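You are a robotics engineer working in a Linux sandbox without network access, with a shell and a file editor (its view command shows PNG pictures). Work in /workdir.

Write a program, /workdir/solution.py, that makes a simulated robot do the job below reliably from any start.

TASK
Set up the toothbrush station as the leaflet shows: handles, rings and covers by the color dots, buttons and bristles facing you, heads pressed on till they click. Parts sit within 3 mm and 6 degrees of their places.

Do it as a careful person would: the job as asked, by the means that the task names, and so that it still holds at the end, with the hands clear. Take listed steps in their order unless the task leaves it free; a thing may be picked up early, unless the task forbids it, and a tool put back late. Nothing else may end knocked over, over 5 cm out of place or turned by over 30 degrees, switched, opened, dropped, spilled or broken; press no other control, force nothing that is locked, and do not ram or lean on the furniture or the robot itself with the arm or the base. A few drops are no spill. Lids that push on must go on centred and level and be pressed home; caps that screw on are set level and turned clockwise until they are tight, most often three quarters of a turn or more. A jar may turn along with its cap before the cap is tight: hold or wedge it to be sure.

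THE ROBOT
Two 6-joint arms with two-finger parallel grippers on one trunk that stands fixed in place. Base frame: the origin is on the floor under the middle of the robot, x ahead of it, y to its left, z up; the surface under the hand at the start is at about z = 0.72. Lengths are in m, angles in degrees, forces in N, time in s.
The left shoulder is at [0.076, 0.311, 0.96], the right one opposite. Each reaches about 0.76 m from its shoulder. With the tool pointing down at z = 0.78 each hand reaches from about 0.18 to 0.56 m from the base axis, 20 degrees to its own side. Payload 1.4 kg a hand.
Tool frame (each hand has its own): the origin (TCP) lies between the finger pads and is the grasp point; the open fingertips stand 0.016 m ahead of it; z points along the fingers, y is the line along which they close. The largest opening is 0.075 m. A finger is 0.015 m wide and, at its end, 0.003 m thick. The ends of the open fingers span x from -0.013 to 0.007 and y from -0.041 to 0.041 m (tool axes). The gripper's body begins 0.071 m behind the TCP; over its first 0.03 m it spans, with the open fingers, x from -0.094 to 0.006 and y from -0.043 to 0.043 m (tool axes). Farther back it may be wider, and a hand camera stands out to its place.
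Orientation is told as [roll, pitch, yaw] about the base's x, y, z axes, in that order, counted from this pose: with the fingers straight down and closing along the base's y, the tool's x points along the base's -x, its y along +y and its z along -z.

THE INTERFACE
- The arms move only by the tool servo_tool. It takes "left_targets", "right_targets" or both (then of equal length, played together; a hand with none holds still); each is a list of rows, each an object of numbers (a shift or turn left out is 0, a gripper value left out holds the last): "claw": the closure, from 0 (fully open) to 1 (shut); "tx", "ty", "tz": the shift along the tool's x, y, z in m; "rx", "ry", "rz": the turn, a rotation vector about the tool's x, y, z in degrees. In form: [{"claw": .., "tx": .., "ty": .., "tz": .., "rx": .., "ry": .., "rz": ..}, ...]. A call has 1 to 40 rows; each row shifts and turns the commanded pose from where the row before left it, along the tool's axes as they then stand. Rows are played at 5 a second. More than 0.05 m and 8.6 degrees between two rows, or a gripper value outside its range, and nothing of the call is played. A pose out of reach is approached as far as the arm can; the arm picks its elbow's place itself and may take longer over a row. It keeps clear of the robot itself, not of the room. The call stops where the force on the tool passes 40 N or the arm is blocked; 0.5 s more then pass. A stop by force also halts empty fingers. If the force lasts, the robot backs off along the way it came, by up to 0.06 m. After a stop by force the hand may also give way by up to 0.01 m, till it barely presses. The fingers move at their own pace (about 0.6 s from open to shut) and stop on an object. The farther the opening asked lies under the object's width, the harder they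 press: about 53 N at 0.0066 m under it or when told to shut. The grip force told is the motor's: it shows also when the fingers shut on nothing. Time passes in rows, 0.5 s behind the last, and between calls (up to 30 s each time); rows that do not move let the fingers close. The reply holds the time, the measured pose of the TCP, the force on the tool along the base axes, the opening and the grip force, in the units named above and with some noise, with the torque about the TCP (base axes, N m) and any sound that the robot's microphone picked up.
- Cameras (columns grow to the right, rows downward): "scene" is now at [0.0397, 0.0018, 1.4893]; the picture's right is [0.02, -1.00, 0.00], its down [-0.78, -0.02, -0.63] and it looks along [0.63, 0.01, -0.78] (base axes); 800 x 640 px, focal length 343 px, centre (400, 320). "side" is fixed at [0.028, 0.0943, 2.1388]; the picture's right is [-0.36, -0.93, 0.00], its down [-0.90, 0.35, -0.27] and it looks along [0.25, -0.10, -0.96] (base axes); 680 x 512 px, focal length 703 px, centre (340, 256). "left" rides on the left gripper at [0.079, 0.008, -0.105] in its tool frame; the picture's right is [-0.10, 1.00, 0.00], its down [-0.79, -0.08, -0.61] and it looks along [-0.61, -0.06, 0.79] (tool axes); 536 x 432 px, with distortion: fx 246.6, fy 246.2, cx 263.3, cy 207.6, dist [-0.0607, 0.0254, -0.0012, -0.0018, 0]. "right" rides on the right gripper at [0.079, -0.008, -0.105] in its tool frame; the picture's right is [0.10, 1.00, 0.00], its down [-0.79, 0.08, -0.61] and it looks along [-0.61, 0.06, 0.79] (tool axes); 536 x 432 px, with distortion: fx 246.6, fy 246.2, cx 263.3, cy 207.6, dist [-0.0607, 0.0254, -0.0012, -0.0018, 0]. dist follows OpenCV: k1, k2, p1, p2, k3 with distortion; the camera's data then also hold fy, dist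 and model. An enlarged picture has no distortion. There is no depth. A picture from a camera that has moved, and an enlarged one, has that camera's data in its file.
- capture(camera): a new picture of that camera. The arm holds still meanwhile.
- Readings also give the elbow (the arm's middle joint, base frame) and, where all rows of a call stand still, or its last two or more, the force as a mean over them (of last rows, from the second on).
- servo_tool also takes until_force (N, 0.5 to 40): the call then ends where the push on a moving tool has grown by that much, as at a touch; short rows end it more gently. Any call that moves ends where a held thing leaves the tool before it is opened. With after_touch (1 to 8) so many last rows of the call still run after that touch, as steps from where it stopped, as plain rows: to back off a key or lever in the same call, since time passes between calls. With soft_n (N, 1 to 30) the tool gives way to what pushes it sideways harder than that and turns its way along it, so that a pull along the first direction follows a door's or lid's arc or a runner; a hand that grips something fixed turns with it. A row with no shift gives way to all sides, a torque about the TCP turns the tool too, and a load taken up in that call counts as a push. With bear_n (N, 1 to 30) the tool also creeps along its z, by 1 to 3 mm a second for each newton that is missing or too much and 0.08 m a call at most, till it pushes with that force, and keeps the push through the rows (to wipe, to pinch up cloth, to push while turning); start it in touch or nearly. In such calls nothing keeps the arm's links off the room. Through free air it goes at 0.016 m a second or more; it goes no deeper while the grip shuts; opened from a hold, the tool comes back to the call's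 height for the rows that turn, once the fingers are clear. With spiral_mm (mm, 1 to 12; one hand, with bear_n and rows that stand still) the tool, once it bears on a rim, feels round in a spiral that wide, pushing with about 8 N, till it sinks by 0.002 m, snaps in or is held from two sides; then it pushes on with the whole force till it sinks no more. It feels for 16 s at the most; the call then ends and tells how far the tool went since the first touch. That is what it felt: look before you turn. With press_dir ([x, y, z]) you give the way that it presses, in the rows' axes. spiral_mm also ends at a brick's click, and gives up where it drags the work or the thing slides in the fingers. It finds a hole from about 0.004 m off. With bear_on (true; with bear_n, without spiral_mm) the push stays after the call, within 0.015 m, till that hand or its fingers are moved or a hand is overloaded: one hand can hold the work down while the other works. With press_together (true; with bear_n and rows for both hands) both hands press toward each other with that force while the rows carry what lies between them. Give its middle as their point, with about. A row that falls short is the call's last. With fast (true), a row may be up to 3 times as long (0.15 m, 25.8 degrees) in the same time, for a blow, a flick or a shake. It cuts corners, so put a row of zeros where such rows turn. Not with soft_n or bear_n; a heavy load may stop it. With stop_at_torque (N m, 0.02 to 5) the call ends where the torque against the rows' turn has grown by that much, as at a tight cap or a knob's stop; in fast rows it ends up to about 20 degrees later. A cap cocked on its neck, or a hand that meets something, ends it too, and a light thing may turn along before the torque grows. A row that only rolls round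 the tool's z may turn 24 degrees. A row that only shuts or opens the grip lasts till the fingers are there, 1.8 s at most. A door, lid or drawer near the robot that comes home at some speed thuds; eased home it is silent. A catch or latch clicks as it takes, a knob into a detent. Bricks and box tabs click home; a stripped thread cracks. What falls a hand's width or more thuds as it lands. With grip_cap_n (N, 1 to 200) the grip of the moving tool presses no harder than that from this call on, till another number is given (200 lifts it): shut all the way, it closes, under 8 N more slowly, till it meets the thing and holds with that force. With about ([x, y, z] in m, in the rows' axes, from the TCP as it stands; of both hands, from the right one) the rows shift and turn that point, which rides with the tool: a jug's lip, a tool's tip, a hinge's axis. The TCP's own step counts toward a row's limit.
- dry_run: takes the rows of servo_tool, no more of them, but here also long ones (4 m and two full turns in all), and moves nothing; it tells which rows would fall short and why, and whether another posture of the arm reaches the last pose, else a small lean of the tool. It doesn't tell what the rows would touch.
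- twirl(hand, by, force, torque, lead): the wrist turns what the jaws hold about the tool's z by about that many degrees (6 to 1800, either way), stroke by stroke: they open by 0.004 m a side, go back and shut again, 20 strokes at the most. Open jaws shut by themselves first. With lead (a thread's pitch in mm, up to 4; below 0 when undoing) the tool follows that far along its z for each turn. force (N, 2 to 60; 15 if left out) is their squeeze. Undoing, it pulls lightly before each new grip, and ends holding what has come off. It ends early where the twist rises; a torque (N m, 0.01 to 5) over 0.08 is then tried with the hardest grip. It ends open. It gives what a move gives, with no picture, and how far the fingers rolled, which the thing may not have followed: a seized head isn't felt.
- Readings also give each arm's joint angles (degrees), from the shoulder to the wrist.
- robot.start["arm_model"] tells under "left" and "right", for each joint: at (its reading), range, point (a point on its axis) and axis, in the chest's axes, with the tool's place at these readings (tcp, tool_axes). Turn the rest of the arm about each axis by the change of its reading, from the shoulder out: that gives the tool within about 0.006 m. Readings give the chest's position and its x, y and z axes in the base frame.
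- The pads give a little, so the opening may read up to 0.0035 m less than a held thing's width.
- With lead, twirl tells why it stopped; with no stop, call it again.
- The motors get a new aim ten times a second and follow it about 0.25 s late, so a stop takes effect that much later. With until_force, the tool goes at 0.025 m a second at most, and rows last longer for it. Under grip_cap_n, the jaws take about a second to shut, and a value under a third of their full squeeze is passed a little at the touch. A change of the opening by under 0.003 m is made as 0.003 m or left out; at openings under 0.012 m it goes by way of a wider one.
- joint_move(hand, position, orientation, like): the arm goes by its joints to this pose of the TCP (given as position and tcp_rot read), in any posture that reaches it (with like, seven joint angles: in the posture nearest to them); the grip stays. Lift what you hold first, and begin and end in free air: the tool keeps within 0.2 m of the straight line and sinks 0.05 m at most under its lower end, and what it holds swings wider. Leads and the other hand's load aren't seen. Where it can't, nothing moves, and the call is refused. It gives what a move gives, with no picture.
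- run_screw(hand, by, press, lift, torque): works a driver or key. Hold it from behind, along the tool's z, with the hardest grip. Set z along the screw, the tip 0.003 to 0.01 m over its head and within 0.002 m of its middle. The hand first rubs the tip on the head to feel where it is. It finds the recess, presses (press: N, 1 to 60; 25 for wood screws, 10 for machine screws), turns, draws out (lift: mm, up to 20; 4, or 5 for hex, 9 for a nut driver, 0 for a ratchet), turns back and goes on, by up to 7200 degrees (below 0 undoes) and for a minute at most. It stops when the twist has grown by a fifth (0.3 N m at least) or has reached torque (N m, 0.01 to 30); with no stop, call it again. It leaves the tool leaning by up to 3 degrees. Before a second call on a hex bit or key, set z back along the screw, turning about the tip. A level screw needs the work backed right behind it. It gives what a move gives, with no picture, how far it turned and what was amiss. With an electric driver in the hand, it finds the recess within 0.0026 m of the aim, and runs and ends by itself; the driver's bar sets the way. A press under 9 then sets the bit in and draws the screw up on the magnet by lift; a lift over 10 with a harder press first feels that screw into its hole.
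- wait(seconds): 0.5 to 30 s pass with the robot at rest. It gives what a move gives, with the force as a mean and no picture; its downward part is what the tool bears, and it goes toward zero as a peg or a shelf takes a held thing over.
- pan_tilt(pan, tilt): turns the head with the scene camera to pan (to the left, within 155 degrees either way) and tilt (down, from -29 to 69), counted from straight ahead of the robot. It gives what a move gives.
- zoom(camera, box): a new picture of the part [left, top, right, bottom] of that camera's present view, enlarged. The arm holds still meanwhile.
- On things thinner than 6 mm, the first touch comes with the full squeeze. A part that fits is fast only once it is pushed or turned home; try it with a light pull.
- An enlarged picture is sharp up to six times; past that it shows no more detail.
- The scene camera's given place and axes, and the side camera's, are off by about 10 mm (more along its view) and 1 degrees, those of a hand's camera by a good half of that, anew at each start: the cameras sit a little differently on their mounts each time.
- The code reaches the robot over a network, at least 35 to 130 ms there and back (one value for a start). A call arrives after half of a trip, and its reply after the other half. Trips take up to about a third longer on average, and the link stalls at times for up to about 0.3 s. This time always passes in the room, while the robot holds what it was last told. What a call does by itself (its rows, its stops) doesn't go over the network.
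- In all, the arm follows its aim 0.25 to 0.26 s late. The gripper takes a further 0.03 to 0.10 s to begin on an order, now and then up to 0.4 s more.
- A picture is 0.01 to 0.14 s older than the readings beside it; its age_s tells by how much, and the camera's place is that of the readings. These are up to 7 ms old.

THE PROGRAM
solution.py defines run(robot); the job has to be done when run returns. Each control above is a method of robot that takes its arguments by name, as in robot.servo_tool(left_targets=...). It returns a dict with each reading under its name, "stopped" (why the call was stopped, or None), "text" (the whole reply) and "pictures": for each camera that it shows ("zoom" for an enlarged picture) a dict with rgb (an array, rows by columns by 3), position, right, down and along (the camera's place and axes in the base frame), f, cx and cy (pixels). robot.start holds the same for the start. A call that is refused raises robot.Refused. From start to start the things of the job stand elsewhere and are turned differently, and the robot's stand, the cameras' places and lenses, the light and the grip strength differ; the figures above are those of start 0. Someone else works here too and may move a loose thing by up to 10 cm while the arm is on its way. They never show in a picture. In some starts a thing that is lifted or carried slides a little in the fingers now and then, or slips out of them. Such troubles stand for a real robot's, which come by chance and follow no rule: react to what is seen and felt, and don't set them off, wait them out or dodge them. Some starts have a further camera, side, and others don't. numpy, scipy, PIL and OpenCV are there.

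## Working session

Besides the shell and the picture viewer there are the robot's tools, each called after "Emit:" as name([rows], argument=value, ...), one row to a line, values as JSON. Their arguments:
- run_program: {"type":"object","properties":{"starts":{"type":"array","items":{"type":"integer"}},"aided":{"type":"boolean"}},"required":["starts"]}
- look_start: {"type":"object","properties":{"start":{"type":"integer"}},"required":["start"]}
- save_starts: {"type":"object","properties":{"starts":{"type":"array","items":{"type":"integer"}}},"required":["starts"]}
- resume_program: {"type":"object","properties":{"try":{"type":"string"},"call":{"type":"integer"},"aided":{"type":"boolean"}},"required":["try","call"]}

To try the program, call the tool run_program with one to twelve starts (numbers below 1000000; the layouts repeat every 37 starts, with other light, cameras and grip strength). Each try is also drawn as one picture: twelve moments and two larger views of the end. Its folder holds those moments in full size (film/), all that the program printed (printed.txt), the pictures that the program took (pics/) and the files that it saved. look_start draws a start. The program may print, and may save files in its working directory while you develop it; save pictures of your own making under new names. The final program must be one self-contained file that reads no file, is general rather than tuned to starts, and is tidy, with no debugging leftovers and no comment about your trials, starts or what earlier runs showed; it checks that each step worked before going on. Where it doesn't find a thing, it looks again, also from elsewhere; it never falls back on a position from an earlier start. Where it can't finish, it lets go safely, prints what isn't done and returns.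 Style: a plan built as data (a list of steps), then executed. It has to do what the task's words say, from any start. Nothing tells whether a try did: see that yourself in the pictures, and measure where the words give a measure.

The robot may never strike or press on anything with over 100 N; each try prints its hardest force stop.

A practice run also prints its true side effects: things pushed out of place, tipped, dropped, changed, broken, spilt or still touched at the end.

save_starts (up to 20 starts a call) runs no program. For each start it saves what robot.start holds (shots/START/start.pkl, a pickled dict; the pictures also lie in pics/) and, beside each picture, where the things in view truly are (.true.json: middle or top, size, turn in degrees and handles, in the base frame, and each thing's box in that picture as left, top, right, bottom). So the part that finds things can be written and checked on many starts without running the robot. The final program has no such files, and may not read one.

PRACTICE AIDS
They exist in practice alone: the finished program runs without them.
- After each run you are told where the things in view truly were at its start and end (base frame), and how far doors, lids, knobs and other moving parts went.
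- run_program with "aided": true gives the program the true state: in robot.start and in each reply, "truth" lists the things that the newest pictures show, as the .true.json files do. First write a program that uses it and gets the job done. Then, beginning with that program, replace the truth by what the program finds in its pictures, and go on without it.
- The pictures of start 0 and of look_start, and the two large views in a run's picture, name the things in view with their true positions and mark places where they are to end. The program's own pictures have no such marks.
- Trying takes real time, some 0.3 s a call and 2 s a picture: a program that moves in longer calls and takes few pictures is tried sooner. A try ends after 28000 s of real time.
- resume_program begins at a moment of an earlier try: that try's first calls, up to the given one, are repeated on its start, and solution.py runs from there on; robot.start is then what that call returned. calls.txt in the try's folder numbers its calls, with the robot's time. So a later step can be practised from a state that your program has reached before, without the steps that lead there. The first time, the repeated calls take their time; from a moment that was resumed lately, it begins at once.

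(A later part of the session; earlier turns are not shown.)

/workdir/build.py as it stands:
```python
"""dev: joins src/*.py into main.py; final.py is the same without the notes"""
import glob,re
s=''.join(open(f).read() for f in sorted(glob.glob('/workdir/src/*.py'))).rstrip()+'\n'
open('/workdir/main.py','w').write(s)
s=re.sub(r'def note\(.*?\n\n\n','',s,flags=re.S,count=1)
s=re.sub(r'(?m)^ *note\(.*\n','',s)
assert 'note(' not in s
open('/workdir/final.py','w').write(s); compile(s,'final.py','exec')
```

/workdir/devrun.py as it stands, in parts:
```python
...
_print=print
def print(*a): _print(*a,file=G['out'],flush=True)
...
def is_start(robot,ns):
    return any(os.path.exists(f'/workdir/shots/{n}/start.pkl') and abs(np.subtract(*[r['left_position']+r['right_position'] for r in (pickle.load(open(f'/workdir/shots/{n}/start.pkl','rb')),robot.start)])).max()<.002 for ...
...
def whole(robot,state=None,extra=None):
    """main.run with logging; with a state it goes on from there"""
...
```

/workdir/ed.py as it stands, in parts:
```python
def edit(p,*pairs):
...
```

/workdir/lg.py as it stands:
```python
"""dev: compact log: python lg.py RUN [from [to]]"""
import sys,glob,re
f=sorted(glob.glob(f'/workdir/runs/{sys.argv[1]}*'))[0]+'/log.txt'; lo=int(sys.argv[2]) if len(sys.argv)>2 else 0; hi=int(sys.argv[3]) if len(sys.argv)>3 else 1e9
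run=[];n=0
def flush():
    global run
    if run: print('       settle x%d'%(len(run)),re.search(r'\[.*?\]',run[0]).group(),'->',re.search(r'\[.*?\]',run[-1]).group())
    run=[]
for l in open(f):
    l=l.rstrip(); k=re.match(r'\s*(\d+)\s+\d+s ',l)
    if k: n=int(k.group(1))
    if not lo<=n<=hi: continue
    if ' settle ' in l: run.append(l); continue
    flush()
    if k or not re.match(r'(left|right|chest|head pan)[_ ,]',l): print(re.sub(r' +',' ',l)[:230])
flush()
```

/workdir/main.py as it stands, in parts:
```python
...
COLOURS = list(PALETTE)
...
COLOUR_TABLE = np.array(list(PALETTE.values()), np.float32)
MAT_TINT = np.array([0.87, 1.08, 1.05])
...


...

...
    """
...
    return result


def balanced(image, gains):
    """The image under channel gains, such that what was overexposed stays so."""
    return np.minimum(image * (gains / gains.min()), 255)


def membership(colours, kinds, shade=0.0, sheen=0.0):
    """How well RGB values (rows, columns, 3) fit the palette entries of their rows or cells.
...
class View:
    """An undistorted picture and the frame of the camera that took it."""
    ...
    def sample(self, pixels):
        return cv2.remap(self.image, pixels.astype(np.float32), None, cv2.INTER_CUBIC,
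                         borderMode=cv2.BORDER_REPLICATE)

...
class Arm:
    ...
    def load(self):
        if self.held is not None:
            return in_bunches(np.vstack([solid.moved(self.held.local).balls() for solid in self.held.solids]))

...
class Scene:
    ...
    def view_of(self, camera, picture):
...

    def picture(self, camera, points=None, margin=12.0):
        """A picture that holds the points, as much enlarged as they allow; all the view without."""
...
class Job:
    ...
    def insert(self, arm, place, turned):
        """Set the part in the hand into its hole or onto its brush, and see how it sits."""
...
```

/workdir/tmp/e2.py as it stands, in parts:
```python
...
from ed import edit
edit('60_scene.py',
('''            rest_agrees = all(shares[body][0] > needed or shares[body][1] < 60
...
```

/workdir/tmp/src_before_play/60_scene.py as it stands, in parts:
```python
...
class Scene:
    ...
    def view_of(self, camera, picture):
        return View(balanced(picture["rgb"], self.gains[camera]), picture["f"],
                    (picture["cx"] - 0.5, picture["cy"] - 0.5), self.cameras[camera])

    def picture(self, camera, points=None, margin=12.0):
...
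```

```bash
cd /workdir && cat > tmp/e3.py <<'EOF'
import sys; sys.path.insert(0,'/workdir')
from ed import edit
edit('35_colour.py',
('''MAT_TINT = np.array([0.87, 1.08, 1.05])

''','''MAT_TINT = np.array([0.87, 1.08, 1.05])
ROOM_COLOUR = np.array([130, 120, 101], np.float32)
STRONG_CAST = 1.45


def without_cast(image, sample):
    """The image in ordinary colours, if a wide view of its camera shows a cast too strong for fine balancing.

    Where the dominant channel is burnt out, it is taken to lie as far over the other two as they lie apart.
    """
    gains = ROOM_COLOUR / (sample[::8, ::8].mean((0, 1), np.float32) + 1)
    if gains.max() < STRONG_CAST * gains.min():
        return image
    result, dominant = image * gains, np.argmin(gains)
    others, burnt = np.delete(result, dominant, -1), np.clip((image[..., dominant] - 236.0) / 12, 0, 1)
    result[..., dominant] += burnt * (others.max(-1) + np.ptp(others, -1) - result[..., dominant]).clip(0)
    return result

'''))
edit('60_scene.py',
('''        return View(balanced(picture["rgb"], self.gains[camera]), picture["f"],
                    (picture["cx"] - 0.5, picture["cy"] - 0.5), self.cameras[camera])
''','''        image = balanced(without_cast(picture["rgb"], self.lenses[camera]["rgb"]), self.gains[camera])
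        return View(image, picture["f"], (picture["cx"] - 0.5, picture["cy"] - 0.5), self.cameras[camera])
'''))
EOF
python tmp/e3.py && python build.py && python - <<'EOF'
import cv2,numpy as np,sys,pickle
sys.path.insert(0,'.')
from main import *
d='runs/037_start35/pics/'
def rd(n): return np.ascontiguousarray(cv2.imread(d+n)[...,::-1])
S=rd('010_scene.png')
a=balanced(without_cast(rd('011_zoom.png'),S),np.array([.94,1,1],np.float32)); b=balanced(without_cast(rd('017_zoom.png'),S),np.array([.94,1,1],np.float32)); print(a.dtype)
top=np.hstack([cv2.resize(a,(640,512),interpolation=cv2.INTER_AREA),cv2.resize(b,(640,512),interpolation=cv2.INTER_AREA)])
cv2.imwrite('tmp/a.png',np.vstack([top,cv2.resize(a[240:410,220:680],(1280,473),interpolation=cv2.INTER_CUBIC)])[...,::-1].clip(0,255).astype(np.uint8))
R=pickle.load(open('tmp/cams.pkl','rb')); sp={k:(lambda g:g.max()/g.min())(ROOM_COLOUR/np.array([v[0],1,v[1]])) for k,v in R.items()}
print([(k,round(float(v),2)) for k,v in sorted(sp.items(),key=lambda kv:-kv[1])[:5]])
EOF
```

```text
float32
[((35, 'scene'), 2.9), ((260, 'side'), 1.28), ((371, 'side'), 1.27), ((267, 'right'), 1.25), ((0, 'left'), 1.24)]
```

View /workdir/tmp/a.png

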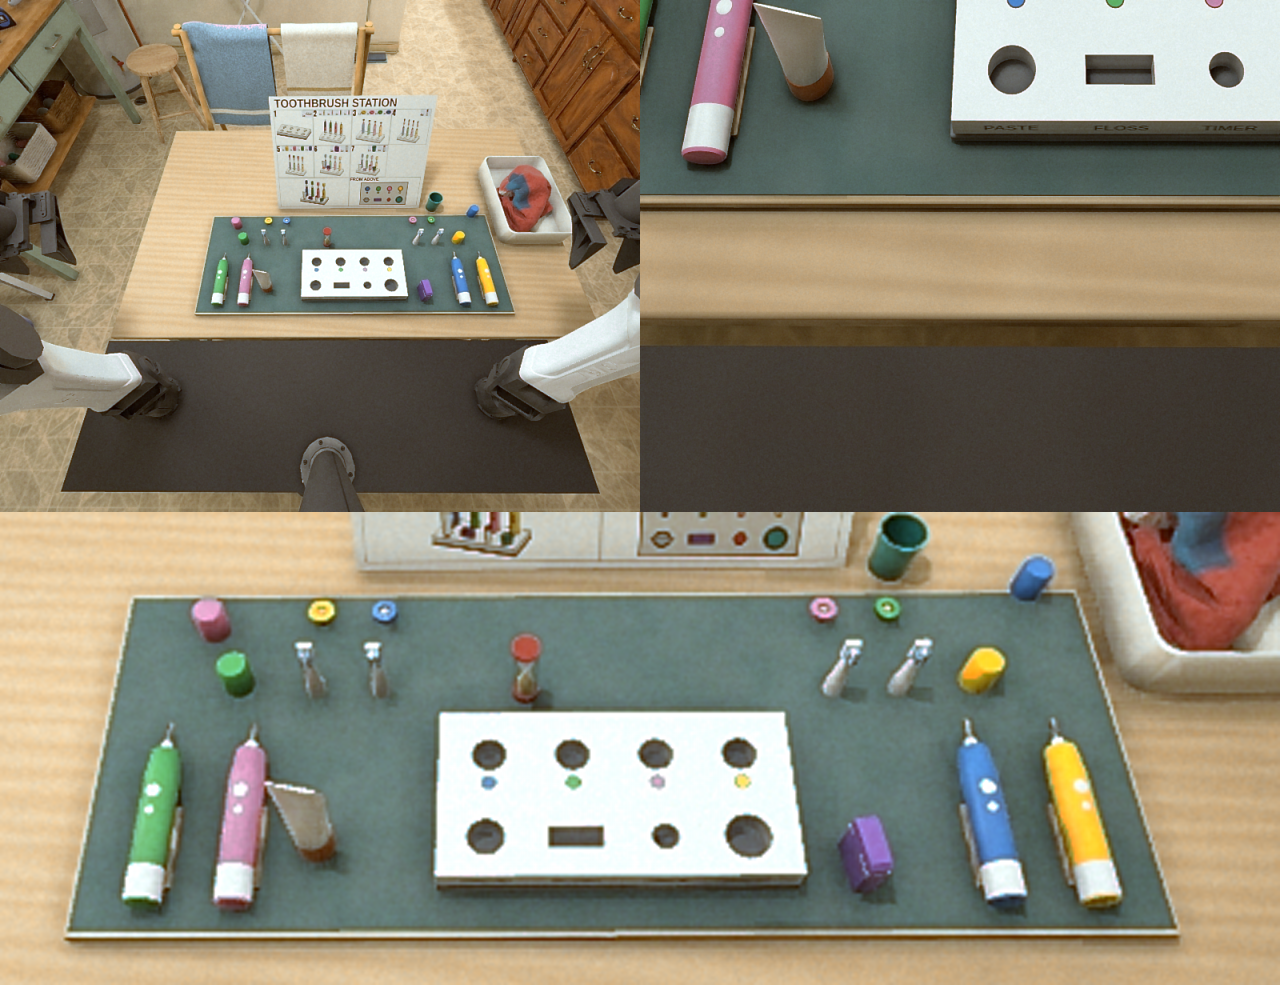

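```bash
cd /workdir && cat > tmp/e4.py <<'EOF'
import sys; sys.path.insert(0,'/workdir')
from ed import edit
edit('35_colour.py',
('''    Where the dominant channel is burnt out, it is taken to lie as far over the other two as they lie apart.
''','''    Where the dominant channel is burnt out, it is guessed: the more the other two differ, the higher over them.
'''),
('''    result[..., dominant] += burnt * (others.max(-1) + np.ptp(others, -1) - result[..., dominant]).clip(0)
''','''    guess = others.max(-1) + np.minimum(1.5 * np.ptp(others, -1), 0.25 * others.max(-1))
    result[..., dominant] += burnt * (guess - result[..., dominant]).clip(0)
'''))
EOF
cat > tmp/hu.py <<'EOF'
import cv2,numpy as np,sys,pickle
sys.path.insert(0,'/workdir')
from main import *
d='runs/037_start35/pics/'
def rd(n): return np.ascontiguousarray(cv2.imread(d+n)[...,::-1])
a=balanced(without_cast(rd('011_zoom.png'),rd('010_scene.png')),np.array([.94,1,1],np.float32))
for name,(x,y) in dict(pink=(251,700),yellow=(1060,790),yellow2=(985,665),pink2=(210,612),white=(600,810),wood=(30,650),mat=(620,650),red=(525,645),green=(145,830),blue=(995,840),orange=(318,853),purple=(865,850),ivory=(305,810)).items():
    X,Y=int(220+x*460/1280),int(240+(y-512)*170/473); p=np.ascontiguousarray(a[Y-1:Y+2,X-1:X+2]); h=np.median(cv2.cvtColor(p,cv2.COLOR_RGB2HSV).reshape(-1,3),0)
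    print(name,h.round(2).tolist()[0]//1,round(float(h[1]),2),int(h[2]),'member %.2f'%membership(p,COLOURS.index(name.rstrip('2'))).mean(),end=' | ')
print()
EOF
python tmp/hu.py; python tmp/e4.py; python build.py; python tmp/hu.py
```

```text
pink 168.0 0.19 109 member 0.00 | yellow 40.0 0.79 255 member 1.00 | yellow2 50.0 0.8 255 member 1.00 | pink2 322.0 0.27 233 member 0.22 | white 180.0 0.02 255 member 1.00 | wood 35.0 0.34 236 member 1.00 | mat 170.0 0.2 128 member 1.00 | red 9.0 0.63 184 member 1.00 | green 125.0 0.41 197 member 1.00 | blue 214.0 0.59 217 member 1.00 | orange 27.0 0.82 82 member 1.00 | purple 274.0 0.41 122 member 1.00 | ivory 47.0 0.17 144 member 1.00 | 
pink 168.0 0.19 109 member 0.00 | yellow 48.0 0.75 223 member 1.00 | yellow2 50.0 0.8 255 member 1.00 | pink2 328.0 0.31 245 member 1.00 | white 180.0 0.02 255 member 1.00 | wood 34.0 0.35 240 member 1.00 | mat 170.0 0.2 128 member 1.00 | red 9.0 0.63 184 member 1.00 | green 125.0 0.41 197 member 1.00 | blue 214.0 0.59 217 member 1.00 | orange 27.0 0.82 82 member 1.00 | purple 274.0 0.41 122 member 1.00 | ivory 47.0 0.17 144 member 1.00 | 
```

```bash
cd /workdir && cat > tmp/solution_cast.py <<'EOF'
import sys; sys.path.insert(0,'/workdir')
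import devrun
from devrun import *
class Cast:
    def __init__(s,robot): s.robot=robot; s.start=robot.start; s.Refused=robot.Refused
    def __getattr__(s,name):
        f=getattr(s.robot,name)
        def call(**kw):
            r=f(**kw)
            if kw.get('camera') in ('left','right'):
                for p in r['pictures'].values(): p['rgb']=np.minimum(p['rgb']*np.array([1.42,0.71,0.46]),255).astype(np.uint8)
            return r
        return call
def run(robot):
    if is_start(robot,[267]): robot=Cast(robot); devrun._print('cast on the hand cameras')
    devrun.whole(robot)
EOF
cp tmp/solution_cast.py solution.py; awk 'length>120' final.py; cp final.py tmp/final_v4.py
```

```text
(no output)
```

Emit:
run_program(starts=[35,344,345,225,322,267], aided=true)

```text
start 35: the program ran to its end; ended at 1358 s after 1053 calls; force stops 0; side effects: none; picture: runs/048_start35/film.png
truly, at the start (base frame, m): blue toothbrush handle middle [0.35, -0.344, 0.745], turned -90.0 degrees; blue name ring middle [0.529, 0.11, 0.743], turned -90.0 degrees; blue bristle cover middle [0.556, -0.425, 0.747], turned 114.0 degrees; green toothbrush handle middle [0.351, 0.271, 0.745], turned -90.0 degrees; green name ring middle [0.529, -0.302, 0.743], turned -90.0 degrees; green bristle cover middle [0.467, 0.225, 0.747], turned -90.0 degrees; pink toothbrush handle middle [0.351, 0.206, 0.745], turned -90.0 degrees; pink name ring middle [0.529, -0.25, 0.743], turned -90.0 degrees; pink bristle cover middle [0.519, 0.251, 0.747], turned -11.0 degrees; yellow toothbrush handle middle [0.35, -0.411, 0.745], turned -90.0 degrees; yellow name ring middle [0.529, 0.162, 0.743], turned -90.0 degrees; yellow bristle cover middle [0.467, -0.365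, 0.747], turned -90.0 degrees; small toothpaste tube middle [0.327, 0.151, 0.781], turned -102.0 degrees; purple floss case middle [0.308, -0.245, 0.757], turned 8.0 degrees; red sand timer middle [0.457, -0.005, 0.767], turned 109.0 degrees; teal rinse cup middle [0.59, -0.319, 0.744], turned 73.0 degrees
truly, at the end (base frame, m): blue toothbrush handle middle [0.387, 0.024, 0.813], turned -88.0 degrees; blue name ring middle [0.387, 0.023, 0.865], turned -129.0 degrees; blue bristle cover middle [0.387, 0.023, 0.922], turned -168.0 degrees; green toothbrush handle middle [0.387, -0.039, 0.813], turned -90.0 degrees; green name ring middle [0.387, -0.039, 0.865], turned -51.0 degrees; green bristle cover middle [0.387, -0.04, 0.923], turned -152.0 degrees; pink toothbrush handle middle [0.386, -0.101, 0.813], turned -89.0 degrees; pink name ring middle [0.386, -0.101, 0.865], turned -80.0 degrees; pink bristle cover middle [0.387, -0.102, 0.922], turned -85.0 degrees; yellow toothbrush handle middle [0.386, -0.163, 0.813], turned -89.0 degrees; yellow name ring middle [0.386, -0.163, 0.865], turned -97.0 degrees; yellow bristle cover middle [0.387, -0.163, 0.923], turned -46.0 degrees; small toothpaste tube middle [0.321, 0.025, 0.789], turned -91.0 degrees; purple floss case middle [0.321, -0.04, 0.765], turned 90.0 degrees; red sand timer middle [0.321, -0.105, 0.775], turned 169.0 degrees; teal rinse cup middle [0.321, -0.163, 0.764], turned 133.0 degrees
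The station is set up.

start 344: the program ran to its end; ended at 1292 s after 1051 calls; force stops 0; side effects: none; picture: runs/048_start344/film.png
truly, at the start (base frame, m): blue toothbrush handle middle [0.35, -0.344, 0.745], turned -90.0 degrees; blue name ring middle [0.529, 0.11, 0.743], turned -90.0 degrees; blue bristle cover middle [0.484, -0.409, 0.747], turned 12.0 degrees; green toothbrush handle middle [0.351, 0.271, 0.745], turned -90.0 degrees; green name ring middle [0.529, -0.302, 0.743], turned -90.0 degrees; green bristle cover middle [0.466, 0.252, 0.747], turned 140.0 degrees; pink toothbrush handle middle [0.351, 0.206, 0.745], turned -90.0 degrees; pink name ring middle [0.529, -0.25, 0.743], turned -90.0 degrees; pink bristle cover middle [0.528, 0.362, 0.733], turned 2.0 degrees; yellow toothbrush handle middle [0.35, -0.411, 0.745], turned -90.0 degrees; yellow name ring middle [0.529, 0.162, 0.743], turned -90.0 degrees; yellow bristle cover middle [0.467, -0.365, 0.747], turned -90.0 degrees; small toothpaste tube middle [0.283, 0.131, 0.781], turned -114.0 degrees; purple floss case middle [0.478, 0.033, 0.757], turned -153.0 degrees; red sand timer middle [0.523, -0.082, 0.767], turned -116.0 degrees; teal rinse cup middle [0.537, 0.013, 0.756], turned 97.0 degrees
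truly, at the end (base frame, m): blue toothbrush handle middle [0.387, 0.024, 0.813], turned -91.0 degrees; blue name ring middle [0.387, 0.023, 0.865], turned -120.0 degrees; blue bristle cover middle [0.388, 0.024, 0.922], turned 133.0 degrees; green toothbrush handle middle [0.386, -0.039, 0.813], turned -87.0 degrees; green name ring middle [0.386, -0.039, 0.865], turned -51.0 degrees; green bristle cover middle [0.386, -0.038, 0.923], turned 68.0 degrees; pink toothbrush handle middle [0.387, -0.101, 0.813], turned -90.0 degrees; pink name ring middle [0.386, -0.101, 0.865], turned -81.0 degrees; pink bristle cover middle [0.388, -0.102, 0.923], turned 1.0 degrees; yellow toothbrush handle middle [0.387, -0.163, 0.813], turned -89.0 degrees; yellow name ring middle [0.387, -0.163, 0.865], turned -54.0 degrees; yellow bristle cover middle [0.387, -0.162, 0.923], turned -30.0 degrees; small toothpaste tube middle [0.32, 0.025, 0.789], turned -90.0 degrees; purple floss case middle [0.321, -0.04, 0.765], turned -90.0 degrees; red sand timer middle [0.321, -0.105, 0.775], turned -87.0 degrees; teal rinse cup middle [0.321, -0.163, 0.764], turned 81.0 degrees
The station is set up.

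start 345: the program ran to its end; ended at 1240 s after 975 calls; force stops 0; side effects: none; picture: runs/048_start345/film.png
truly, at the start (base frame, m): blue toothbrush handle middle [0.35, -0.144, 0.745], turned -90.0 degrees; blue name ring middle [0.529, 0.31, 0.743], turned -90.0 degrees; blue bristle cover middle [0.509, -0.189, 0.747], turned 78.0 degrees; green toothbrush handle middle [0.351, 0.471, 0.745], turned -90.0 degrees; green name ring middle [0.529, -0.102, 0.743], turned -90.0 degrees; green bristle cover middle [0.512, 0.445, 0.747], turned -159.0 degrees; pink toothbrush handle middle [0.351, 0.406, 0.745], turned -90.0 degrees; pink name ring middle [0.529, -0.05, 0.743], turned -90.0 degrees; pink bristle cover middle [0.585, 0.462, 0.732], turned -90.0 degrees; yellow toothbrush handle middle [0.35, -0.211, 0.745], turned -90.0 degrees; yellow name ring middle [0.529, 0.362, 0.743], turned -90.0 degrees; yellow bristle cover middle [0.467, -0.165, 0.747], turned -90.0 degrees; small toothpaste tube middle [0.374, 0.34, 0.781], turned -117.0 degrees; purple floss case middle [0.47, 0.087, 0.757], turned -102.0 degrees; red sand timer middle [0.266, 0.122, 0.767], turned -90.0 degrees; teal rinse cup middle [0.538, 0.029, 0.756], turned -38.0 degrees
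truly, at the end (base frame, m): blue toothbrush handle middle [0.387, 0.224, 0.813], turned -91.0 degrees; blue name ring middle [0.387, 0.223, 0.865], turned -82.0 degrees; blue bristle cover middle [0.387, 0.224, 0.922], turned 94.0 degrees; green toothbrush handle middle [0.387, 0.16, 0.813], turned -89.0 degrees; green name ring middle [0.387, 0.161, 0.865], turned -44.0 degrees; green bristle cover middle [0.387, 0.16, 0.924], turned 172.0 degrees; pink toothbrush handle middle [0.387, 0.099, 0.813], turned -89.0 degrees; pink name ring middle [0.387, 0.099, 0.865], turned -52.0 degrees; pink bristle cover middle [0.387, 0.098, 0.923], turned -89.0 degrees; yellow toothbrush handle middle [0.387, 0.037, 0.813], turned -89.0 degrees; yellow name ring middle [0.387, 0.037, 0.865], turned -119.0 degrees; yellow bristle cover middle [0.387, 0.037, 0.923], turned -58.0 degrees; small toothpaste tube middle [0.321, 0.226, 0.789], turned -90.0 degrees; purple floss case middle [0.321, 0.159, 0.765], turned -90.0 degrees; red sand timer middle [0.321, 0.096, 0.775], turned -120.0 degrees; teal rinse cup middle [0.322, 0.037, 0.764], turned -8.0 degrees
The station is set up.

start 225: the program ran to its end; ended at 1187 s after 949 calls; force stops 0; side effects: none; picture: runs/048_start225/film.png
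truly, at the start (base frame, m): blue toothbrush handle middle [0.35, -0.294, 0.745], turned -90.0 degrees; blue name ring middle [0.529, 0.16, 0.743], turned -90.0 degrees; blue bristle cover middle [0.545, -0.373, 0.747], turned 47.0 degrees; green toothbrush handle middle [0.351, 0.321, 0.745], turned -90.0 degrees; green name ring middle [0.529, -0.252, 0.743], turned -90.0 degrees; green bristle cover middle [0.467, 0.275, 0.747], turned -90.0 degrees; pink toothbrush handle middle [0.351, 0.256, 0.745], turned -90.0 degrees; pink name ring middle [0.529, -0.2, 0.743], turned -90.0 degrees; pink bristle cover middle [0.547, 0.291, 0.747], turned 144.0 degrees; yellow toothbrush handle middle [0.35, -0.361, 0.745], turned -90.0 degrees; yellow name ring middle [0.529, 0.212, 0.743], turned -90.0 degrees; yellow bristle cover middle [0.481, -0.339, 0.747], turned -168.0 degrees; small toothpaste tube middle [0.293, 0.181, 0.781], turned -54.0 degrees; purple floss case middle [0.494, -0.001, 0.757], turned -152.0 degrees; red sand timer middle [0.305, -0.239, 0.767], turned -94.0 degrees; teal rinse cup middle [0.362, -0.195, 0.756], turned 156.0 degrees
truly, at the end (base frame, m): blue toothbrush handle middle [0.387, 0.074, 0.813], turned -90.0 degrees; blue name ring middle [0.387, 0.073, 0.865], turned -112.0 degrees; blue bristle cover middle [0.387, 0.074, 0.922], turned 138.0 degrees; green toothbrush handle middle [0.387, 0.011, 0.813], turned -89.0 degrees; green name ring middle [0.387, 0.011, 0.865], turned -50.0 degrees; green bristle cover middle [0.387, 0.011, 0.923], turned -149.0 degrees; pink toothbrush handle middle [0.386, -0.051, 0.813], turned -89.0 degrees; pink name ring middle [0.386, -0.051, 0.865], turned -48.0 degrees; pink bristle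 cover middle [0.387, -0.051, 0.923], turned 83.0 degrees; yellow toothbrush handle middle [0.387, -0.113, 0.813], turned -90.0 degrees; yellow name ring middle [0.387, -0.113, 0.865], turned -144.0 degrees; yellow bristle cover middle [0.387, -0.112, 0.923], turned -124.0 degrees; small toothpaste tube middle [0.32, 0.075, 0.789], turned -89.0 degrees; purple floss case middle [0.32, 0.011, 0.765], turned -90.0 degrees; red sand timer middle [0.321, -0.054, 0.775], turned -80.0 degrees; teal rinse cup middle [0.321, -0.114, 0.764], turned 141.0 degrees
The station is set up.

start 322: the program ran to its end; ended at 1159 s after 966 calls; force stops 0; side effects: none; picture: runs/048_start322/film.png
truly, at the start (base frame, m): blue toothbrush handle middle [0.4, -0.244, 0.745], turned -90.0 degrees; blue name ring middle [0.579, 0.21, 0.743], turned -90.0 degrees; blue bristle cover middle [0.599, -0.341, 0.747], turned -178.0 degrees; green toothbrush handle middle [0.401, 0.371, 0.745], turned -90.0 degrees; green name ring middle [0.579, -0.202, 0.743], turned -90.0 degrees; green bristle cover middle [0.517, 0.325, 0.747], turned -90.0 degrees; pink toothbrush handle middle [0.401, 0.306, 0.745], turned -90.0 degrees; pink name ring middle [0.579, -0.15, 0.743], turned -90.0 degrees; pink bristle cover middle [0.588, 0.417, 0.747], turned -160.0 degrees; yellow toothbrush handle middle [0.4, -0.311, 0.745], turned -90.0 degrees; yellow name ring middle [0.579, 0.262, 0.743], turned -90.0 degrees; yellow bristle cover middle [0.542, -0.246, 0.747], turned -93.0 degrees; small toothpaste tube middle [0.412, 0.232, 0.781], turned -130.0 degrees; purple floss case middle [0.579, 0.131, 0.757], turned -125.0 degrees; red sand timer middle [0.542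, -0.024, 0.767], turned 12.0 degrees; teal rinse cup middle [0.543, 0.068, 0.756], turned -141.0 degrees
truly, at the end (base frame, m): blue toothbrush handle middle [0.437, 0.123, 0.813], turned -90.0 degrees; blue name ring middle [0.437, 0.124, 0.865], turned -141.0 degrees; blue bristle cover middle [0.438, 0.123, 0.922], turned -179.0 degrees; green toothbrush handle middle [0.437, 0.061, 0.813], turned -89.0 degrees; green name ring middle [0.437, 0.061, 0.865], turned -90.0 degrees; green bristle cover middle [0.438, 0.061, 0.922], turned -134.0 degrees; pink toothbrush handle middle [0.437, -0.002, 0.813], turned -91.0 degrees; pink name ring middle [0.437, -0.001, 0.865], turned -92.0 degrees; pink bristle cover middle [0.437, -0.002, 0.923], turned 124.0 degrees; yellow toothbrush handle middle [0.437, -0.062, 0.813], turned -90.0 degrees; yellow name ring middle [0.437, -0.063, 0.865], turned -101.0 degrees; yellow bristle cover middle [0.437, -0.063, 0.923], turned -64.0 degrees; small toothpaste tube middle [0.371, 0.126, 0.789], turned -89.0 degrees; purple floss case middle [0.37, 0.061, 0.765], turned -91.0 degrees; red sand timer middle [0.371, -0.004, 0.775], turned -48.0 degrees; teal rinse cup middle [0.371, -0.063, 0.764], turned -82.0 degrees
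The station is set up.

start 267: the program ran to its end; ended at 1123 s after 953 calls; force stops 0; side effects: none; picture: runs/048_start267/film.png
truly, at the start (base frame, m): blue toothbrush handle middle [0.4, -0.294, 0.745], turned -90.0 degrees; blue name ring middle [0.579, 0.16, 0.743], turned -90.0 degrees; blue bristle cover middle [0.594, -0.407, 0.747], turned 114.0 degrees; green toothbrush handle middle [0.401, 0.321, 0.745], turned -90.0 degrees; green name ring middle [0.579, -0.252, 0.743], turned -90.0 degrees; green bristle cover middle [0.517, 0.275, 0.747], turned -90.0 degrees; pink toothbrush handle middle [0.401, 0.256, 0.745], turned -90.0 degrees; pink name ring middle [0.579, -0.2, 0.743], turned -90.0 degrees; pink bristle cover middle [0.594, 0.349, 0.747], turned -4.0 degrees; yellow toothbrush handle middle [0.4, -0.361, 0.745], turned -90.0 degrees; yellow name ring middle [0.579, 0.212, 0.743], turned -90.0 degrees; yellow bristle cover middle [0.525, -0.329, 0.747], turned -167.0 degrees; small toothpaste tube middle [0.322, 0.177, 0.781], turned -52.0 degrees; purple floss case middle [0.517, 0.025, 0.757], turned 5.0 degrees; red sand timer middle [0.675, -0.275, 0.755], turned -120.0 degrees; teal rinse cup middle [0.567, -0.057, 0.756], turned 79.0 degrees
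truly, at the end (base frame, m): blue toothbrush handle middle [0.437, 0.073, 0.813], turned -92.0 degrees; blue name ring middle [0.437, 0.073, 0.865], turned -100.0 degrees; blue bristle cover middle [0.436, 0.073, 0.923], turned -113.0 degrees; green toothbrush handle middle [0.437, 0.011, 0.813], turned -90.0 degrees; green name ring middle [0.437, 0.011, 0.865], turned -60.0 degrees; green bristle cover middle [0.437, 0.01, 0.923], turned -151.0 degrees; pink toothbrush handle middle [0.437, -0.051, 0.813], turned -90.0 degrees; pink name ring middle [0.436, -0.051, 0.865], turned -91.0 degrees; pink bristle cover middle [0.437, -0.052, 0.922], turned -72.0 degrees; yellow toothbrush handle middle [0.437, -0.113, 0.813], turned -90.0 degrees; yellow name ring middle [0.437, -0.112, 0.865], turned -131.0 degrees; yellow bristle cover middle [0.438, -0.113, 0.922], turned -121.0 degrees; small toothpaste tube middle [0.371, 0.075, 0.789], turned -90.0 degrees; purple floss case middle [0.371, 0.01, 0.765], turned -90.0 degrees; red sand timer middle [0.371, -0.054, 0.775], turned -119.0 degrees; teal rinse cup middle [0.37, -0.113, 0.764], turned 31.0 degrees
cast on the hand cameras
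The station is set up.
```

```bash
cd /workdir; python sm.py 048 | grep -v "put \|cpu" | cut -c1-220; python build.py; cp final.py solution.py; cmp solution.py tmp/final_v4.py && md5sum solution.py; python tmp/unused.py | head -3
```

```text
== 048_start225
 HEADS pink ? (handle 1.0; believed -2 0); blue ? (handle 0.0; believed 2 1); yellow ? (handle 0.0; believed -1 -1); green ? (handle 1.0; believed 2 1)
 FINAL ca:0 ha:0 ha:1 ha:1 ha:0
== 048_start267
149 astray [0.0 0.1 -0.4 0.3 1.5 0.4]
 HEADS pink ? (handle 0.0; believed 1 -0); yellow ? (handle 0.0; believed -2 -0); green ? (handle 0.0; believed -1 0); blue ? (handle -2.0; believed 3 
 FINAL ca:0 ha:-2 ha:0 ha:0 ha:0
== 048_start322
 HEADS pink ? (handle -1.0; believed -1 -1); green ? (handle 1.0; believed 1 1); yellow ? (handle 0.0; believed -2 -1); blue ? (handle 0.0; believed 3 
692 AGAIN blue cover after [0.2 -0.0 1.8 -0.6 -2.2 30.3]
 FINAL ca:-1 ha:0 ha:1 ha:-1 ha:0
== 048_start344
360 SURVEY green head gone from [103. 180. 3.] UNSEEN
364 SURVEY green head at [380. 225. -9.] tilt 0
456 SURVEY green head UNSEEN
456 TROUBLE the green head isn't where it was
461 SURVEY green head at [362. 208. -9.] tilt 0
470 SURVEY green head UNSEEN
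470 TROUBLE the green head isn't where it was
475 SURVEY green head at [255. -10. -9.] tilt 0
479 SURVEY green head gone from [255. -10. -9.] UNSEEN
484 SURVEY green head UNSEEN
484 TROUBLE the green head isn't where it was
489 SURVEY green head UNSEEN
494 SURVEY green head at [240. 131. -8.] tilt 0
498 SURVEY green head gone from [240. 131. -8.] UNSEEN
503 SURVEY green head at [253. 203. -9.] tilt 0
503 TROUBLE the green head has moved
515 SURVEY green head at [104. 182. 3.] tilt 0
515 TROUBLE the green head has moved
527 SURVEY green head UNSEEN
 HEADS yellow ? (handle 1.0; believed -3 -0); pink ? (handle 0.0; believed -1 -0); green ? (handle 3.0; believed 2 3); blue ? (handle -1.0; believed 0 
630 SURVEY pink cover gone from [172. 433. -29.] UNSEEN
635 SURVEY pink cover at [196. 514. -23.] tilt 42
...
 FINAL ca:0 ha:-1 ha:3 ha:0 ha:1
== 048_start345
 HEADS yellow ? (handle 1.0; believed -2 1); pink ? (handle 1.0; believed -3 1); green ? (handle 1.0; believed 0 2); blue ? (handle -1.0; believed 1 1)
590 SURVEY pink cover at [229. 334. -29.] tilt 90
 FINAL ca:0 ha:-1 ha:1 ha:1 ha:1
== 048_start35
15 SURVEY pink ring UNSEEN
127 SURVEY pink ring UNSEEN
244 SURVEY pink ring UNSEEN
382 SURVEY pink ring at [ 172. -181. -19.] tilt 0
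527 SURVEY blue head at [103. 232. 3.] tilt 0
527 TROUBLE the blue head has moved
 HEADS pink ? (handle 1.0; believed 1 0); green ? (handle 0.0; believed 2 -1); yellow ? (handle 1.0; believed 1 -1); blue ? (handle 2.0; believed 2 2)
 FINAL ca:180 ha:2 ha:0 ha:1 ha:1
66d01d83cea9035895ba8fedae422f44  solution.py
once: ['run']
lathe undefined? {'facets', 'edges', 'at'}
unused def run
```

```bash
cd /workdir && python lg.py 048_start344 355 540 | grep -E "SURVEY|TROUBLE|GRASP|placed" | cut -c1-150; python lg.py 048_start344 620 760 | grep -E "SURVEY|TROUBLE|GRASP|placed" | cut -c1-150; cat lk.py | head -50; ls runs/048_start344/raw | sed -n '1,8p'
```

```text
 358 472s placed blue ring [0.4 -0.0 -0.4 0.2 0.0 -29.6]
 360 472s SURVEY green head gone from [103. 180. 3.] UNSEEN
 364 481s SURVEY green head at [380. 225. -9.] tilt 0
 364 481s GRASP blue head left cost 2.3 pitch 10 side -30 z 23 open 29 cpu 51
 402 527s placed blue head [-0.1 0.1 -0.8 0.3 0.2 0.7]
 404 527s GRASP yellow head right cost 3.1 pitch 0 side -30 z 24 open 29 cpu 53
 443 577s placed yellow head [-0.1 0.1 -0.1 0.3 0.4 -2.8]
 445 577s GRASP green head left cost 58.9 pitch 55 side 165 z 22 open 28 cpu 56
 456 591s SURVEY green head UNSEEN
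 456 591s TROUBLE the green head isn't where it was
 461 600s SURVEY green head at [362. 208. -9.] tilt 0
 461 600s GRASP green head left cost 165.7 pitch 55 side 135 z 22 open 29 cpu 61
 470 610s SURVEY green head UNSEEN
 470 610s TROUBLE the green head isn't where it was
 475 618s SURVEY green head at [255. -10. -9.] tilt 0
 475 618s GRASP green head right cost 27.0 pitch 30 side -165 z 24 open 28 cpu 65
 479 628s SURVEY green head gone from [255. -10. -9.] UNSEEN
 484 628s SURVEY green head UNSEEN
 484 628s TROUBLE the green head isn't where it was
 489 638s SURVEY green head UNSEEN
 491 638s SURVEY green head UNSEEN
 494 646s SURVEY green head at [240. 131. -8.] tilt 0
 494 646s GRASP green head left cost 13.4 pitch 30 side -120 z 21 open 30 cpu 73
 498 653s SURVEY green head gone from [240. 131. -8.] UNSEEN
 503 653s SURVEY green head at [253. 203. -9.] tilt 0
 503 653s TROUBLE the green head has moved
 506 653s GRASP green head left cost 25.4 pitch 30 side 135 z 21 open 29 cpu 78
 515 663s SURVEY green head at [104. 182. 3.] tilt 0
 515 663s TROUBLE the green head has moved
 518 663s GRASP green head left cost 10.3 pitch 30 side 30 z 21 open 29 cpu 82
 527 672s SURVEY green head UNSEEN
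 626 789s GRASP pink cover left cost 10.8 pitch 75 side -0 z 11 open 39 cpu 91
 630 797s SURVEY pink cover gone from [172. 433. -29.] UNSEEN
 635 797s SURVEY pink cover at [196. 514. -23.] tilt 42
 636 797s TROUBLE the pink cover has moved
 639 797s GRASP pink cover left cost 4.5 pitch 30 side 165 z 28 open 39 cpu 92
 648 808s SURVEY pink cover at [201. 516. -29.] tilt 91
 649 808s TROUBLE the pink cover has moved
 652 808s GRASP pink cover left cost 36.3 pitch 110 side -165 z 13 open 39 cpu 95
 683 852s GRASP pink cover left cost 7.0 pitch 55 side -165 z 23 open 39 cpu 97
 720 898s placed pink cover [0.0 -0.7 1.0 -0.4 0.4 150.3]
 722 898s GRASP blue cover right cost 2.4 pitch 20 side 150 z 29 open 39 cpu 99
 760 950s placed blue cover [0.7 0.2 -0.1 -1.1 -0.6 -90.7]
"""dev: replay looks/surveys: python lk.py RUN cols size n[b] ...   (b: overlay before the fit; r: raw)"""
import sys,glob,pickle,cv2,numpy as np
import devrun; from dv import *
class Run:
    def __init__(s,name):
        s.d=sorted(glob.glob(f'/workdir/runs/{name.rstrip("/")}*'))[0]; s.looks=pickle.load(open(s.d+'/looks.pkl','rb'))
    def at(s,n): return min(s.looks,key=lambda l:abs(l['n']-n))
    def load(s,l):
        job=devrun.restore(l['state']); S=job.scene
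        views=[View(balanced(cv2.imread(f'{s.d}/raw/{n:04d}.jpg')[...,::-1],S.gains[c]),f,ctr,S.cameras[c]) for n,c,f,ctr in l['views']]
        return job,S,views
    def redo(s,l,S,views):
        it=iter(views); S.picture=lambda *a,**k: next(it)
        parts=[S.parts[i] for i in l['parts']]
        return S.look(S.arms[l['arm']],parts,None,l['reach'],len(views)>1,[S.parts[i] for i in l['marks']])
if __name__=='__main__':
    R=Run(sys.argv[1]); cols,size=int(sys.argv[2]),int(sys.argv[3]); ims=[]
    for a in sys.argv[4:]:
        l=R.at(int(a.rstrip('brf'))); job,S,views=R.load(l)
        if l['kind']=='look':
            T=[S.parts[i] for i in l['parts']+l['marks']]; b=T[0].local.copy()
            if 'b' not in a: r=R.redo(l,S,views); print(l['n'],T[0],'share %.2f'%r,to_twist(inverse(b)@T[0].local).round(1))
            T=T+[S.station]*('f' in a)
        else: T=S.seen()
        for v in views:
            i=np.clip(v.image,0,255).astype(np.uint8) if 'r' in a else overlay(v,T,S.bodies(),crop='f' not in a,pad=40)
            i=np.ascontiguousarray(i); cv2.putText(i,str(l['n']),(4,24),0,.8,(255,255,0),2); ims.append(i)
    fitsheet(ims,cols=cols,size=size)
0012.jpg
0013.jpg
0014.jpg
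0015.jpg
0020.jpg
0023.jpg
0024.jpg
0027.jpg
```

```bash
cd /workdir && cat src/40_fitting.py; cat rp.py | head -40
```

```text
# ---------------------------------------------------------------- fitting outlines

class View:
    """An undistorted picture and the frame of the camera that took it."""

    def __init__(self, image, focal, centre, frame):
        self.image, self.focal, self.centre, self.frame = image, focal, np.asarray(centre), frame
        self.size = np.array(image.shape[1::-1])

    def local(self, points):
        return apply(inverse(self.frame.world()), points)

    def pixels(self, local):
        return self.focal * local[..., :2] / np.maximum(local[..., 2:], 1e-3) + self.centre

    def project(self, points):
        return self.pixels(self.local(points))

    def rays(self, pixels):
        flat = (np.asarray(pixels, float) - self.centre) / self.focal
        return unit(np.concatenate([flat, np.ones_like(flat[..., :1])], -1)) @ self.frame.world()[:3, :3].T

    def on_level(self, pixels, z):
        eye, rays = self.frame.world()[:3, 3], self.rays(pixels)
        return eye + rays * (z - eye[2]) / rays[..., 2:]

    def contains(self, pixels, border=0):
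        return ((pixels >= border) & (pixels <= self.size - 1 - border)).all(-1)

    def sample(self, pixels):
        return cv2.remap(self.image, pixels.astype(np.float32), None, cv2.INTER_CUBIC,
                         borderMode=cv2.BORDER_REPLICATE)

    def shade(self, local):
        """How deep points lie in the shadow between the fingers, if this is a hand's view."""
        away = norm(apply(self.frame.local, local) - (-15, 0, -40))
        return np.clip((70 - away) / 35, 0, 1) * (self.frame.parent is not None)


def first_hits(view, pixels, bodies):
    """Distance to, and colour of, the nearest modelled surface behind each pixel."""
    depth, colour = np.full(len(pixels), np.inf), np.full(len(pixels), -1)
    eye, rays = view.frame.world()[:3, 3], view.rays(pixels)
    for body in bodies:
        world = body.world()
        own_eye, own_rays = apply(inverse(world), eye), rays @ world[:3, :3]
        for piece in body.pieces:
            if piece.shows(own_eye):
                entry = piece.entry(own_eye, own_rays)
                colour[entry < depth] = COLOURS.index(piece.colour)
                depth = np.minimum(depth, entry)
    return depth, colour


class Outline:
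    """Points on the visible outline of a body in a view, and the edges found near them."""

    SPACING = 5.0
    STEP_ASIDE = 0.7
    SHEEN_DEPTH = 1.8

    def __init__(self, view, body, bodies):
        self.view, self.body = view, body
        to_view = inverse(view.frame.world()) @ body.world()
        eye = inverse(to_view)[:3, 3]
        found = [self.along(piece, eye) for piece in body.pieces if piece.edges and piece.shows(eye)]
        points, outward, inside, spacing = (np.concatenate(column) for column in zip(*found))
        local = apply(to_view, points)
        pixels = view.pixels(local)
        keep = np.flatnonzero((local[:, 2] > 15) & view.contains(pixels, 4))
        normals = unit((outward[keep] @ to_view[:3, :3].T)[:, :2])
        aside = normals * np.maximum(self.STEP_ASIDE * view.focal / local[keep, 2:], 1.7)
        depth, colour = first_hits(view, np.vstack([pixels[keep] - aside, pixels[keep] + aside]), bodies)
        depth, colour, distance = depth.reshape(2, -1), colour.reshape(2, -1), norm(local[keep])
        seen = (colour[0] == inside[keep]) & (colour[1] != inside[keep])
        seen &= (depth[0] > distance - 14) & (depth[1] > distance - 4)
        keep = keep[seen]
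        self.points, self.pixels, self.normals = points[keep], pixels[keep], normals[seen]
        self.inside, self.spacing = inside[keep], spacing[keep]
        self.scale, self.shade = view.focal / local[keep, 2], view.shade(local[keep])

    def along(self, piece, eye):
        start = piece.points[piece.rim(eye)]
        end = np.roll(start, -1, 0)
        a, b = unit(start - eye), unit(end - eye)
        arc = np.r_[0, np.cumsum(norm(b - a))]
        distance = norm(piece.centre - eye)
        step = max(self.SPACING / self.view.focal, 0.6 / distance, arc[-1] / 160)
        count = int(arc[-1] / step) + 4
        at = np.interp((np.arange(count) + 0.5) * arc[-1] / count, arc, np.arange(len(arc)))
        side, share = at.astype(int), (at % 1)[:, None]
        outward = unit(np.cross(a, b))[side]
        outward *= -np.sign(outward @ (piece.points.mean(0) - eye))[:, None]
        return (start[side] + share * (end - start)[side], outward,
                np.full(count, COLOURS.index(piece.colour)), np.full(count, arc[-1] / count * distance))

    def search(self, reach):
        """Rate every place within reach (mm) across the outline as the body's edge."""
        self.reach = max(2.5, reach * np.median(self.scale))
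        step = max(0.5, self.reach / 14)
        lag = max(1, round(0.9 / step))
        gap = max(lag, round(2.0 / step))
        depth = max(gap, round(self.SHEEN_DEPTH * np.median(self.scale) / step))
        count = int(self.reach / step) + 1
        across = np.arange(-count - depth, count + gap + 1) * step
        line = self.pixels[:, None] + across[:, None] * self.normals[:, None]
        tangent = (self.normals[:, ::-1] * (0.8, -0.8))[:, None]
        profile = (self.view.sample(line + tangent) + self.view.sample(line - tangent)) / 2
        middle = np.arange(depth, len(across) - gap)
        change = profile[:, middle + lag] - profile[:, middle - lag]
        contrast = norm(change)
        fitting = self.colour_fit(profile, middle - depth, middle - gap, middle + gap)
        before, peak, after = contrast[:, :-2], contrast[:, 1:-1], contrast[:, 2:]
        is_peak = (peak >= before) & (peak > after) & self.view.contains(line[:, middle[1:-1]], 2)
        nudge = 0.5 * (before - after) / np.minimum(before - 2 * peak + after, -1e-6)
        self.offsets = across[middle[1:-1]] + step * nudge * is_peak
        self.rating = is_peak * fitting[:, 1:-1] * peak ** 2 / (peak ** 2 + 18.0 ** 2) * (peak / 60) ** 0.2
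        self.polarity = np.tanh(change[:, 1:-1].sum(-1) / (peak + 1))

    def colour_fit(self, profile, deep, inner, outer):
        """How well the colours on both sides speak for an edge of the body.

        Glossy sides fade to grey at the outline; there it is enough that the colour changes the right way.
        """
        kinds, shade = self.inside[:, None], self.shade[:, None]
        member, unlike = membership(profile, kinds, shade), unlikeness(profile, kinds)
        plain = (0.1 + member[:, inner]) * (1.1 - 0.7 * member[:, outer]) / 1.21
        trend = np.clip((unlike[:, outer] - unlike[:, inner]) / 0.08, 0, 1)
        return np.maximum(plain, trend * (0.15 + 0.55 * membership(profile[:, deep], kinds, shade, 1.0)))

    def best_shift(self):
        """How far across itself the outline moves under the best shift in the picture."""
        steps = np.linspace(-self.reach, self.reach, 29)
        near = np.exp(-0.5 * ((self.offsets[:, None] - steps[:, None]) / (self.reach / 12)) ** 2)
        rated = (near * self.rating[:, None]).max(-1)
        shifts = np.stack(np.meshgrid(steps, steps), -1).reshape(-1, 2)
        shifts = shifts[norm(shifts) <= self.reach]
        moved = shifts @ self.normals.T
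        index = np.rint((moved + self.reach) / (steps[1] - steps[0])).astype(int)
        total = rated[np.arange(len(rated)), index].sum(1) * (1 - 0.15 * norm(shifts) / self.reach)
        return moved[np.argmax(total)]

    def linearise(self, free):
        """How far the outline has moved across itself, and its derivatives by the frames."""
        world = apply(self.body.world(), self.points)
        local = self.view.local(world)
        moved = np.sum((self.view.pixels(local) - self.pixels) * self.normals, 1)
        slope = np.c_[self.normals, -np.sum(self.normals * local[:, :2], 1) / local[:, 2]]
        slope = (slope * self.view.focal / local[:, 2:]) @ self.view.frame.world()[:3, :3].T
        jacobian = np.zeros((len(world), 6 * len(free) + 1))
        for index, frame in enumerate(free):
            sign = (frame in self.body.chain()) - (frame in self.view.frame.chain())
            if sign:
                at = frame.world()
                own = sign * slope @ at[:3, :3]
                lever = np.radians(np.cross(apply(inverse(at), world), own))
                jacobian[:, 6 * index:6 * index + 6] = np.c_[own, lever]
        return moved, jacobian

    def choose(self, expected, width):
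        """The likeliest edge near the expected offsets: its offset, rating and polarity."""
        score = self.rating * np.exp(-0.5 * ((self.offsets - expected[:, None]) / width) ** 2)
        pick = np.arange(len(score)), score.argmax(1)
        return self.offsets[pick], self.rating[pick], self.polarity[pick]

    def noise(self):
        return np.hypot(0.3, 0.1 * self.scale)


def fit(views, targets, free, bodies, reach=4.0):
    """Move the free frames, as far as their doubt allows, till the targets' outlines lie on edges.

    Returns for each target the share of its visible outline that does, and that outline's length.
    """
    start = [frame.local.copy() for frame in free]
    prior = np.zeros((6 * len(free) + 1,) * 2)
    prior[-1, -1] = 1 / 0.3 ** 2
    for index, frame in enumerate(free):
        part = slice(6 * index, 6 * index + 6)
        prior[part, part] = np.linalg.inv(frame.covariance + 1e-6 * np.eye(6))
    state, information, first = np.zeros(len(prior)), prior, True
    while True:
        outlines = [Outline(view, body, bodies) for view in views for body in targets]
        outlines = [outline for outline in outlines if len(outline.points) >= 4]
        for outline in outlines:
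            outline.search(reach)
        for narrowing in (0.35, 0.25, 0.18, 0.14):
            information, pull = prior.copy(), -prior @ state
            for outline in outlines:
                moved, jacobian = outline.linearise(free)
                expected = outline.best_shift() if first and reach > 2 else moved
                width = np.maximum(outline.reach * narrowing, 2 * outline.noise())
                offset, rating, polarity = outline.choose(expected, width[:, None])
                jacobian[:, -1] = polarity
                weight = rating / (1 + (2 * (offset - expected) / width) ** 2) ** 2
                weight *= np.minimum(1, outline.spacing / 4) / outline.noise() ** 2
                information += jacobian.T @ (jacobian * weight[:, None])
                pull += jacobian.T @ (weight * (offset - moved - polarity * state[-1]))
            state += np.linalg.solve(information, pull)
            for index, frame in enumerate(free):
                frame.local = start[index] @ from_twist(state[6 * index:6 * index + 6])
            first = False
        if reach <= 1.0:
            break
        reach = max(1.0, reach / 2.5)
    covariance = np.linalg.inv(information)
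    for index, frame in enumerate(free):
        frame.covariance = covariance[6 * index:6 * index + 6, 6 * index:6 * index + 6]
    return {body: support([outline for outline in outlines if outline.body is body]) for body in targets}


def support(outlines, tolerance=0.35):
    """The share of the outlines that lies within the tolerance (mm) of an edge, and their length."""
    good, length = 0.0, 1e-6
    for outline in outlines:
        moved, _ = outline.linearise([])
        slack = np.maximum(1.0, tolerance * outline.scale)
        offset, rating, _ = outline.choose(moved, slack[:, None])
        good += outline.spacing @ ((abs(offset - moved) < slack) * np.minimum(1, rating / 0.3))
        length += outline.spacing.sum()
    return good / length, length


"""dev: replays the calls of a run (open loop) so that the vision code can be rerun on its pictures"""
import sys,glob,pickle,json,os; sys.path.insert(0,'/workdir')
import devrun; from dv import *
class Replay:
    Refused=KeyError
    def __init__(s,name):
        s.d=sorted(glob.glob(f'/workdir/runs/{name}*'))[0]; s.calls=pickle.load(open(s.d+'/calls.pkl','rb')); s.i=0
        k=s.d.split('start')[-1]; p=f'/workdir/shots/{k}/start.pkl'
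        s.start=pickle.load(open(p,'rb')) if os.path.exists(p) else pickle.load(open(s.d+'/start.pkl','rb'))
        files=[f for f in sorted(glob.glob(s.d+'/pics/*.json')) if 'true' not in f and not f.split('/')[-1].startswith('000')]
        s.files=dict(zip([c[0] for c in s.calls if c[1] in('zoom','capture')],files))
    def __getattr__(s,name):
        def call(**kw):
            while s.calls[s.i][1]!=name: s.i+=1
            n,_,k,r=s.calls[s.i]; s.i+=1; s.n=n; r=dict(r)
            if n in s.files:
                f=s.files[n]; p=json.load(open(f)); p['rgb']=cv2.imread(f[:-5]+'.png')[...,::-1].copy(); r['pictures']={'zoom' if name=='zoom' else kw['camera']:p}
            return r
        return call
```

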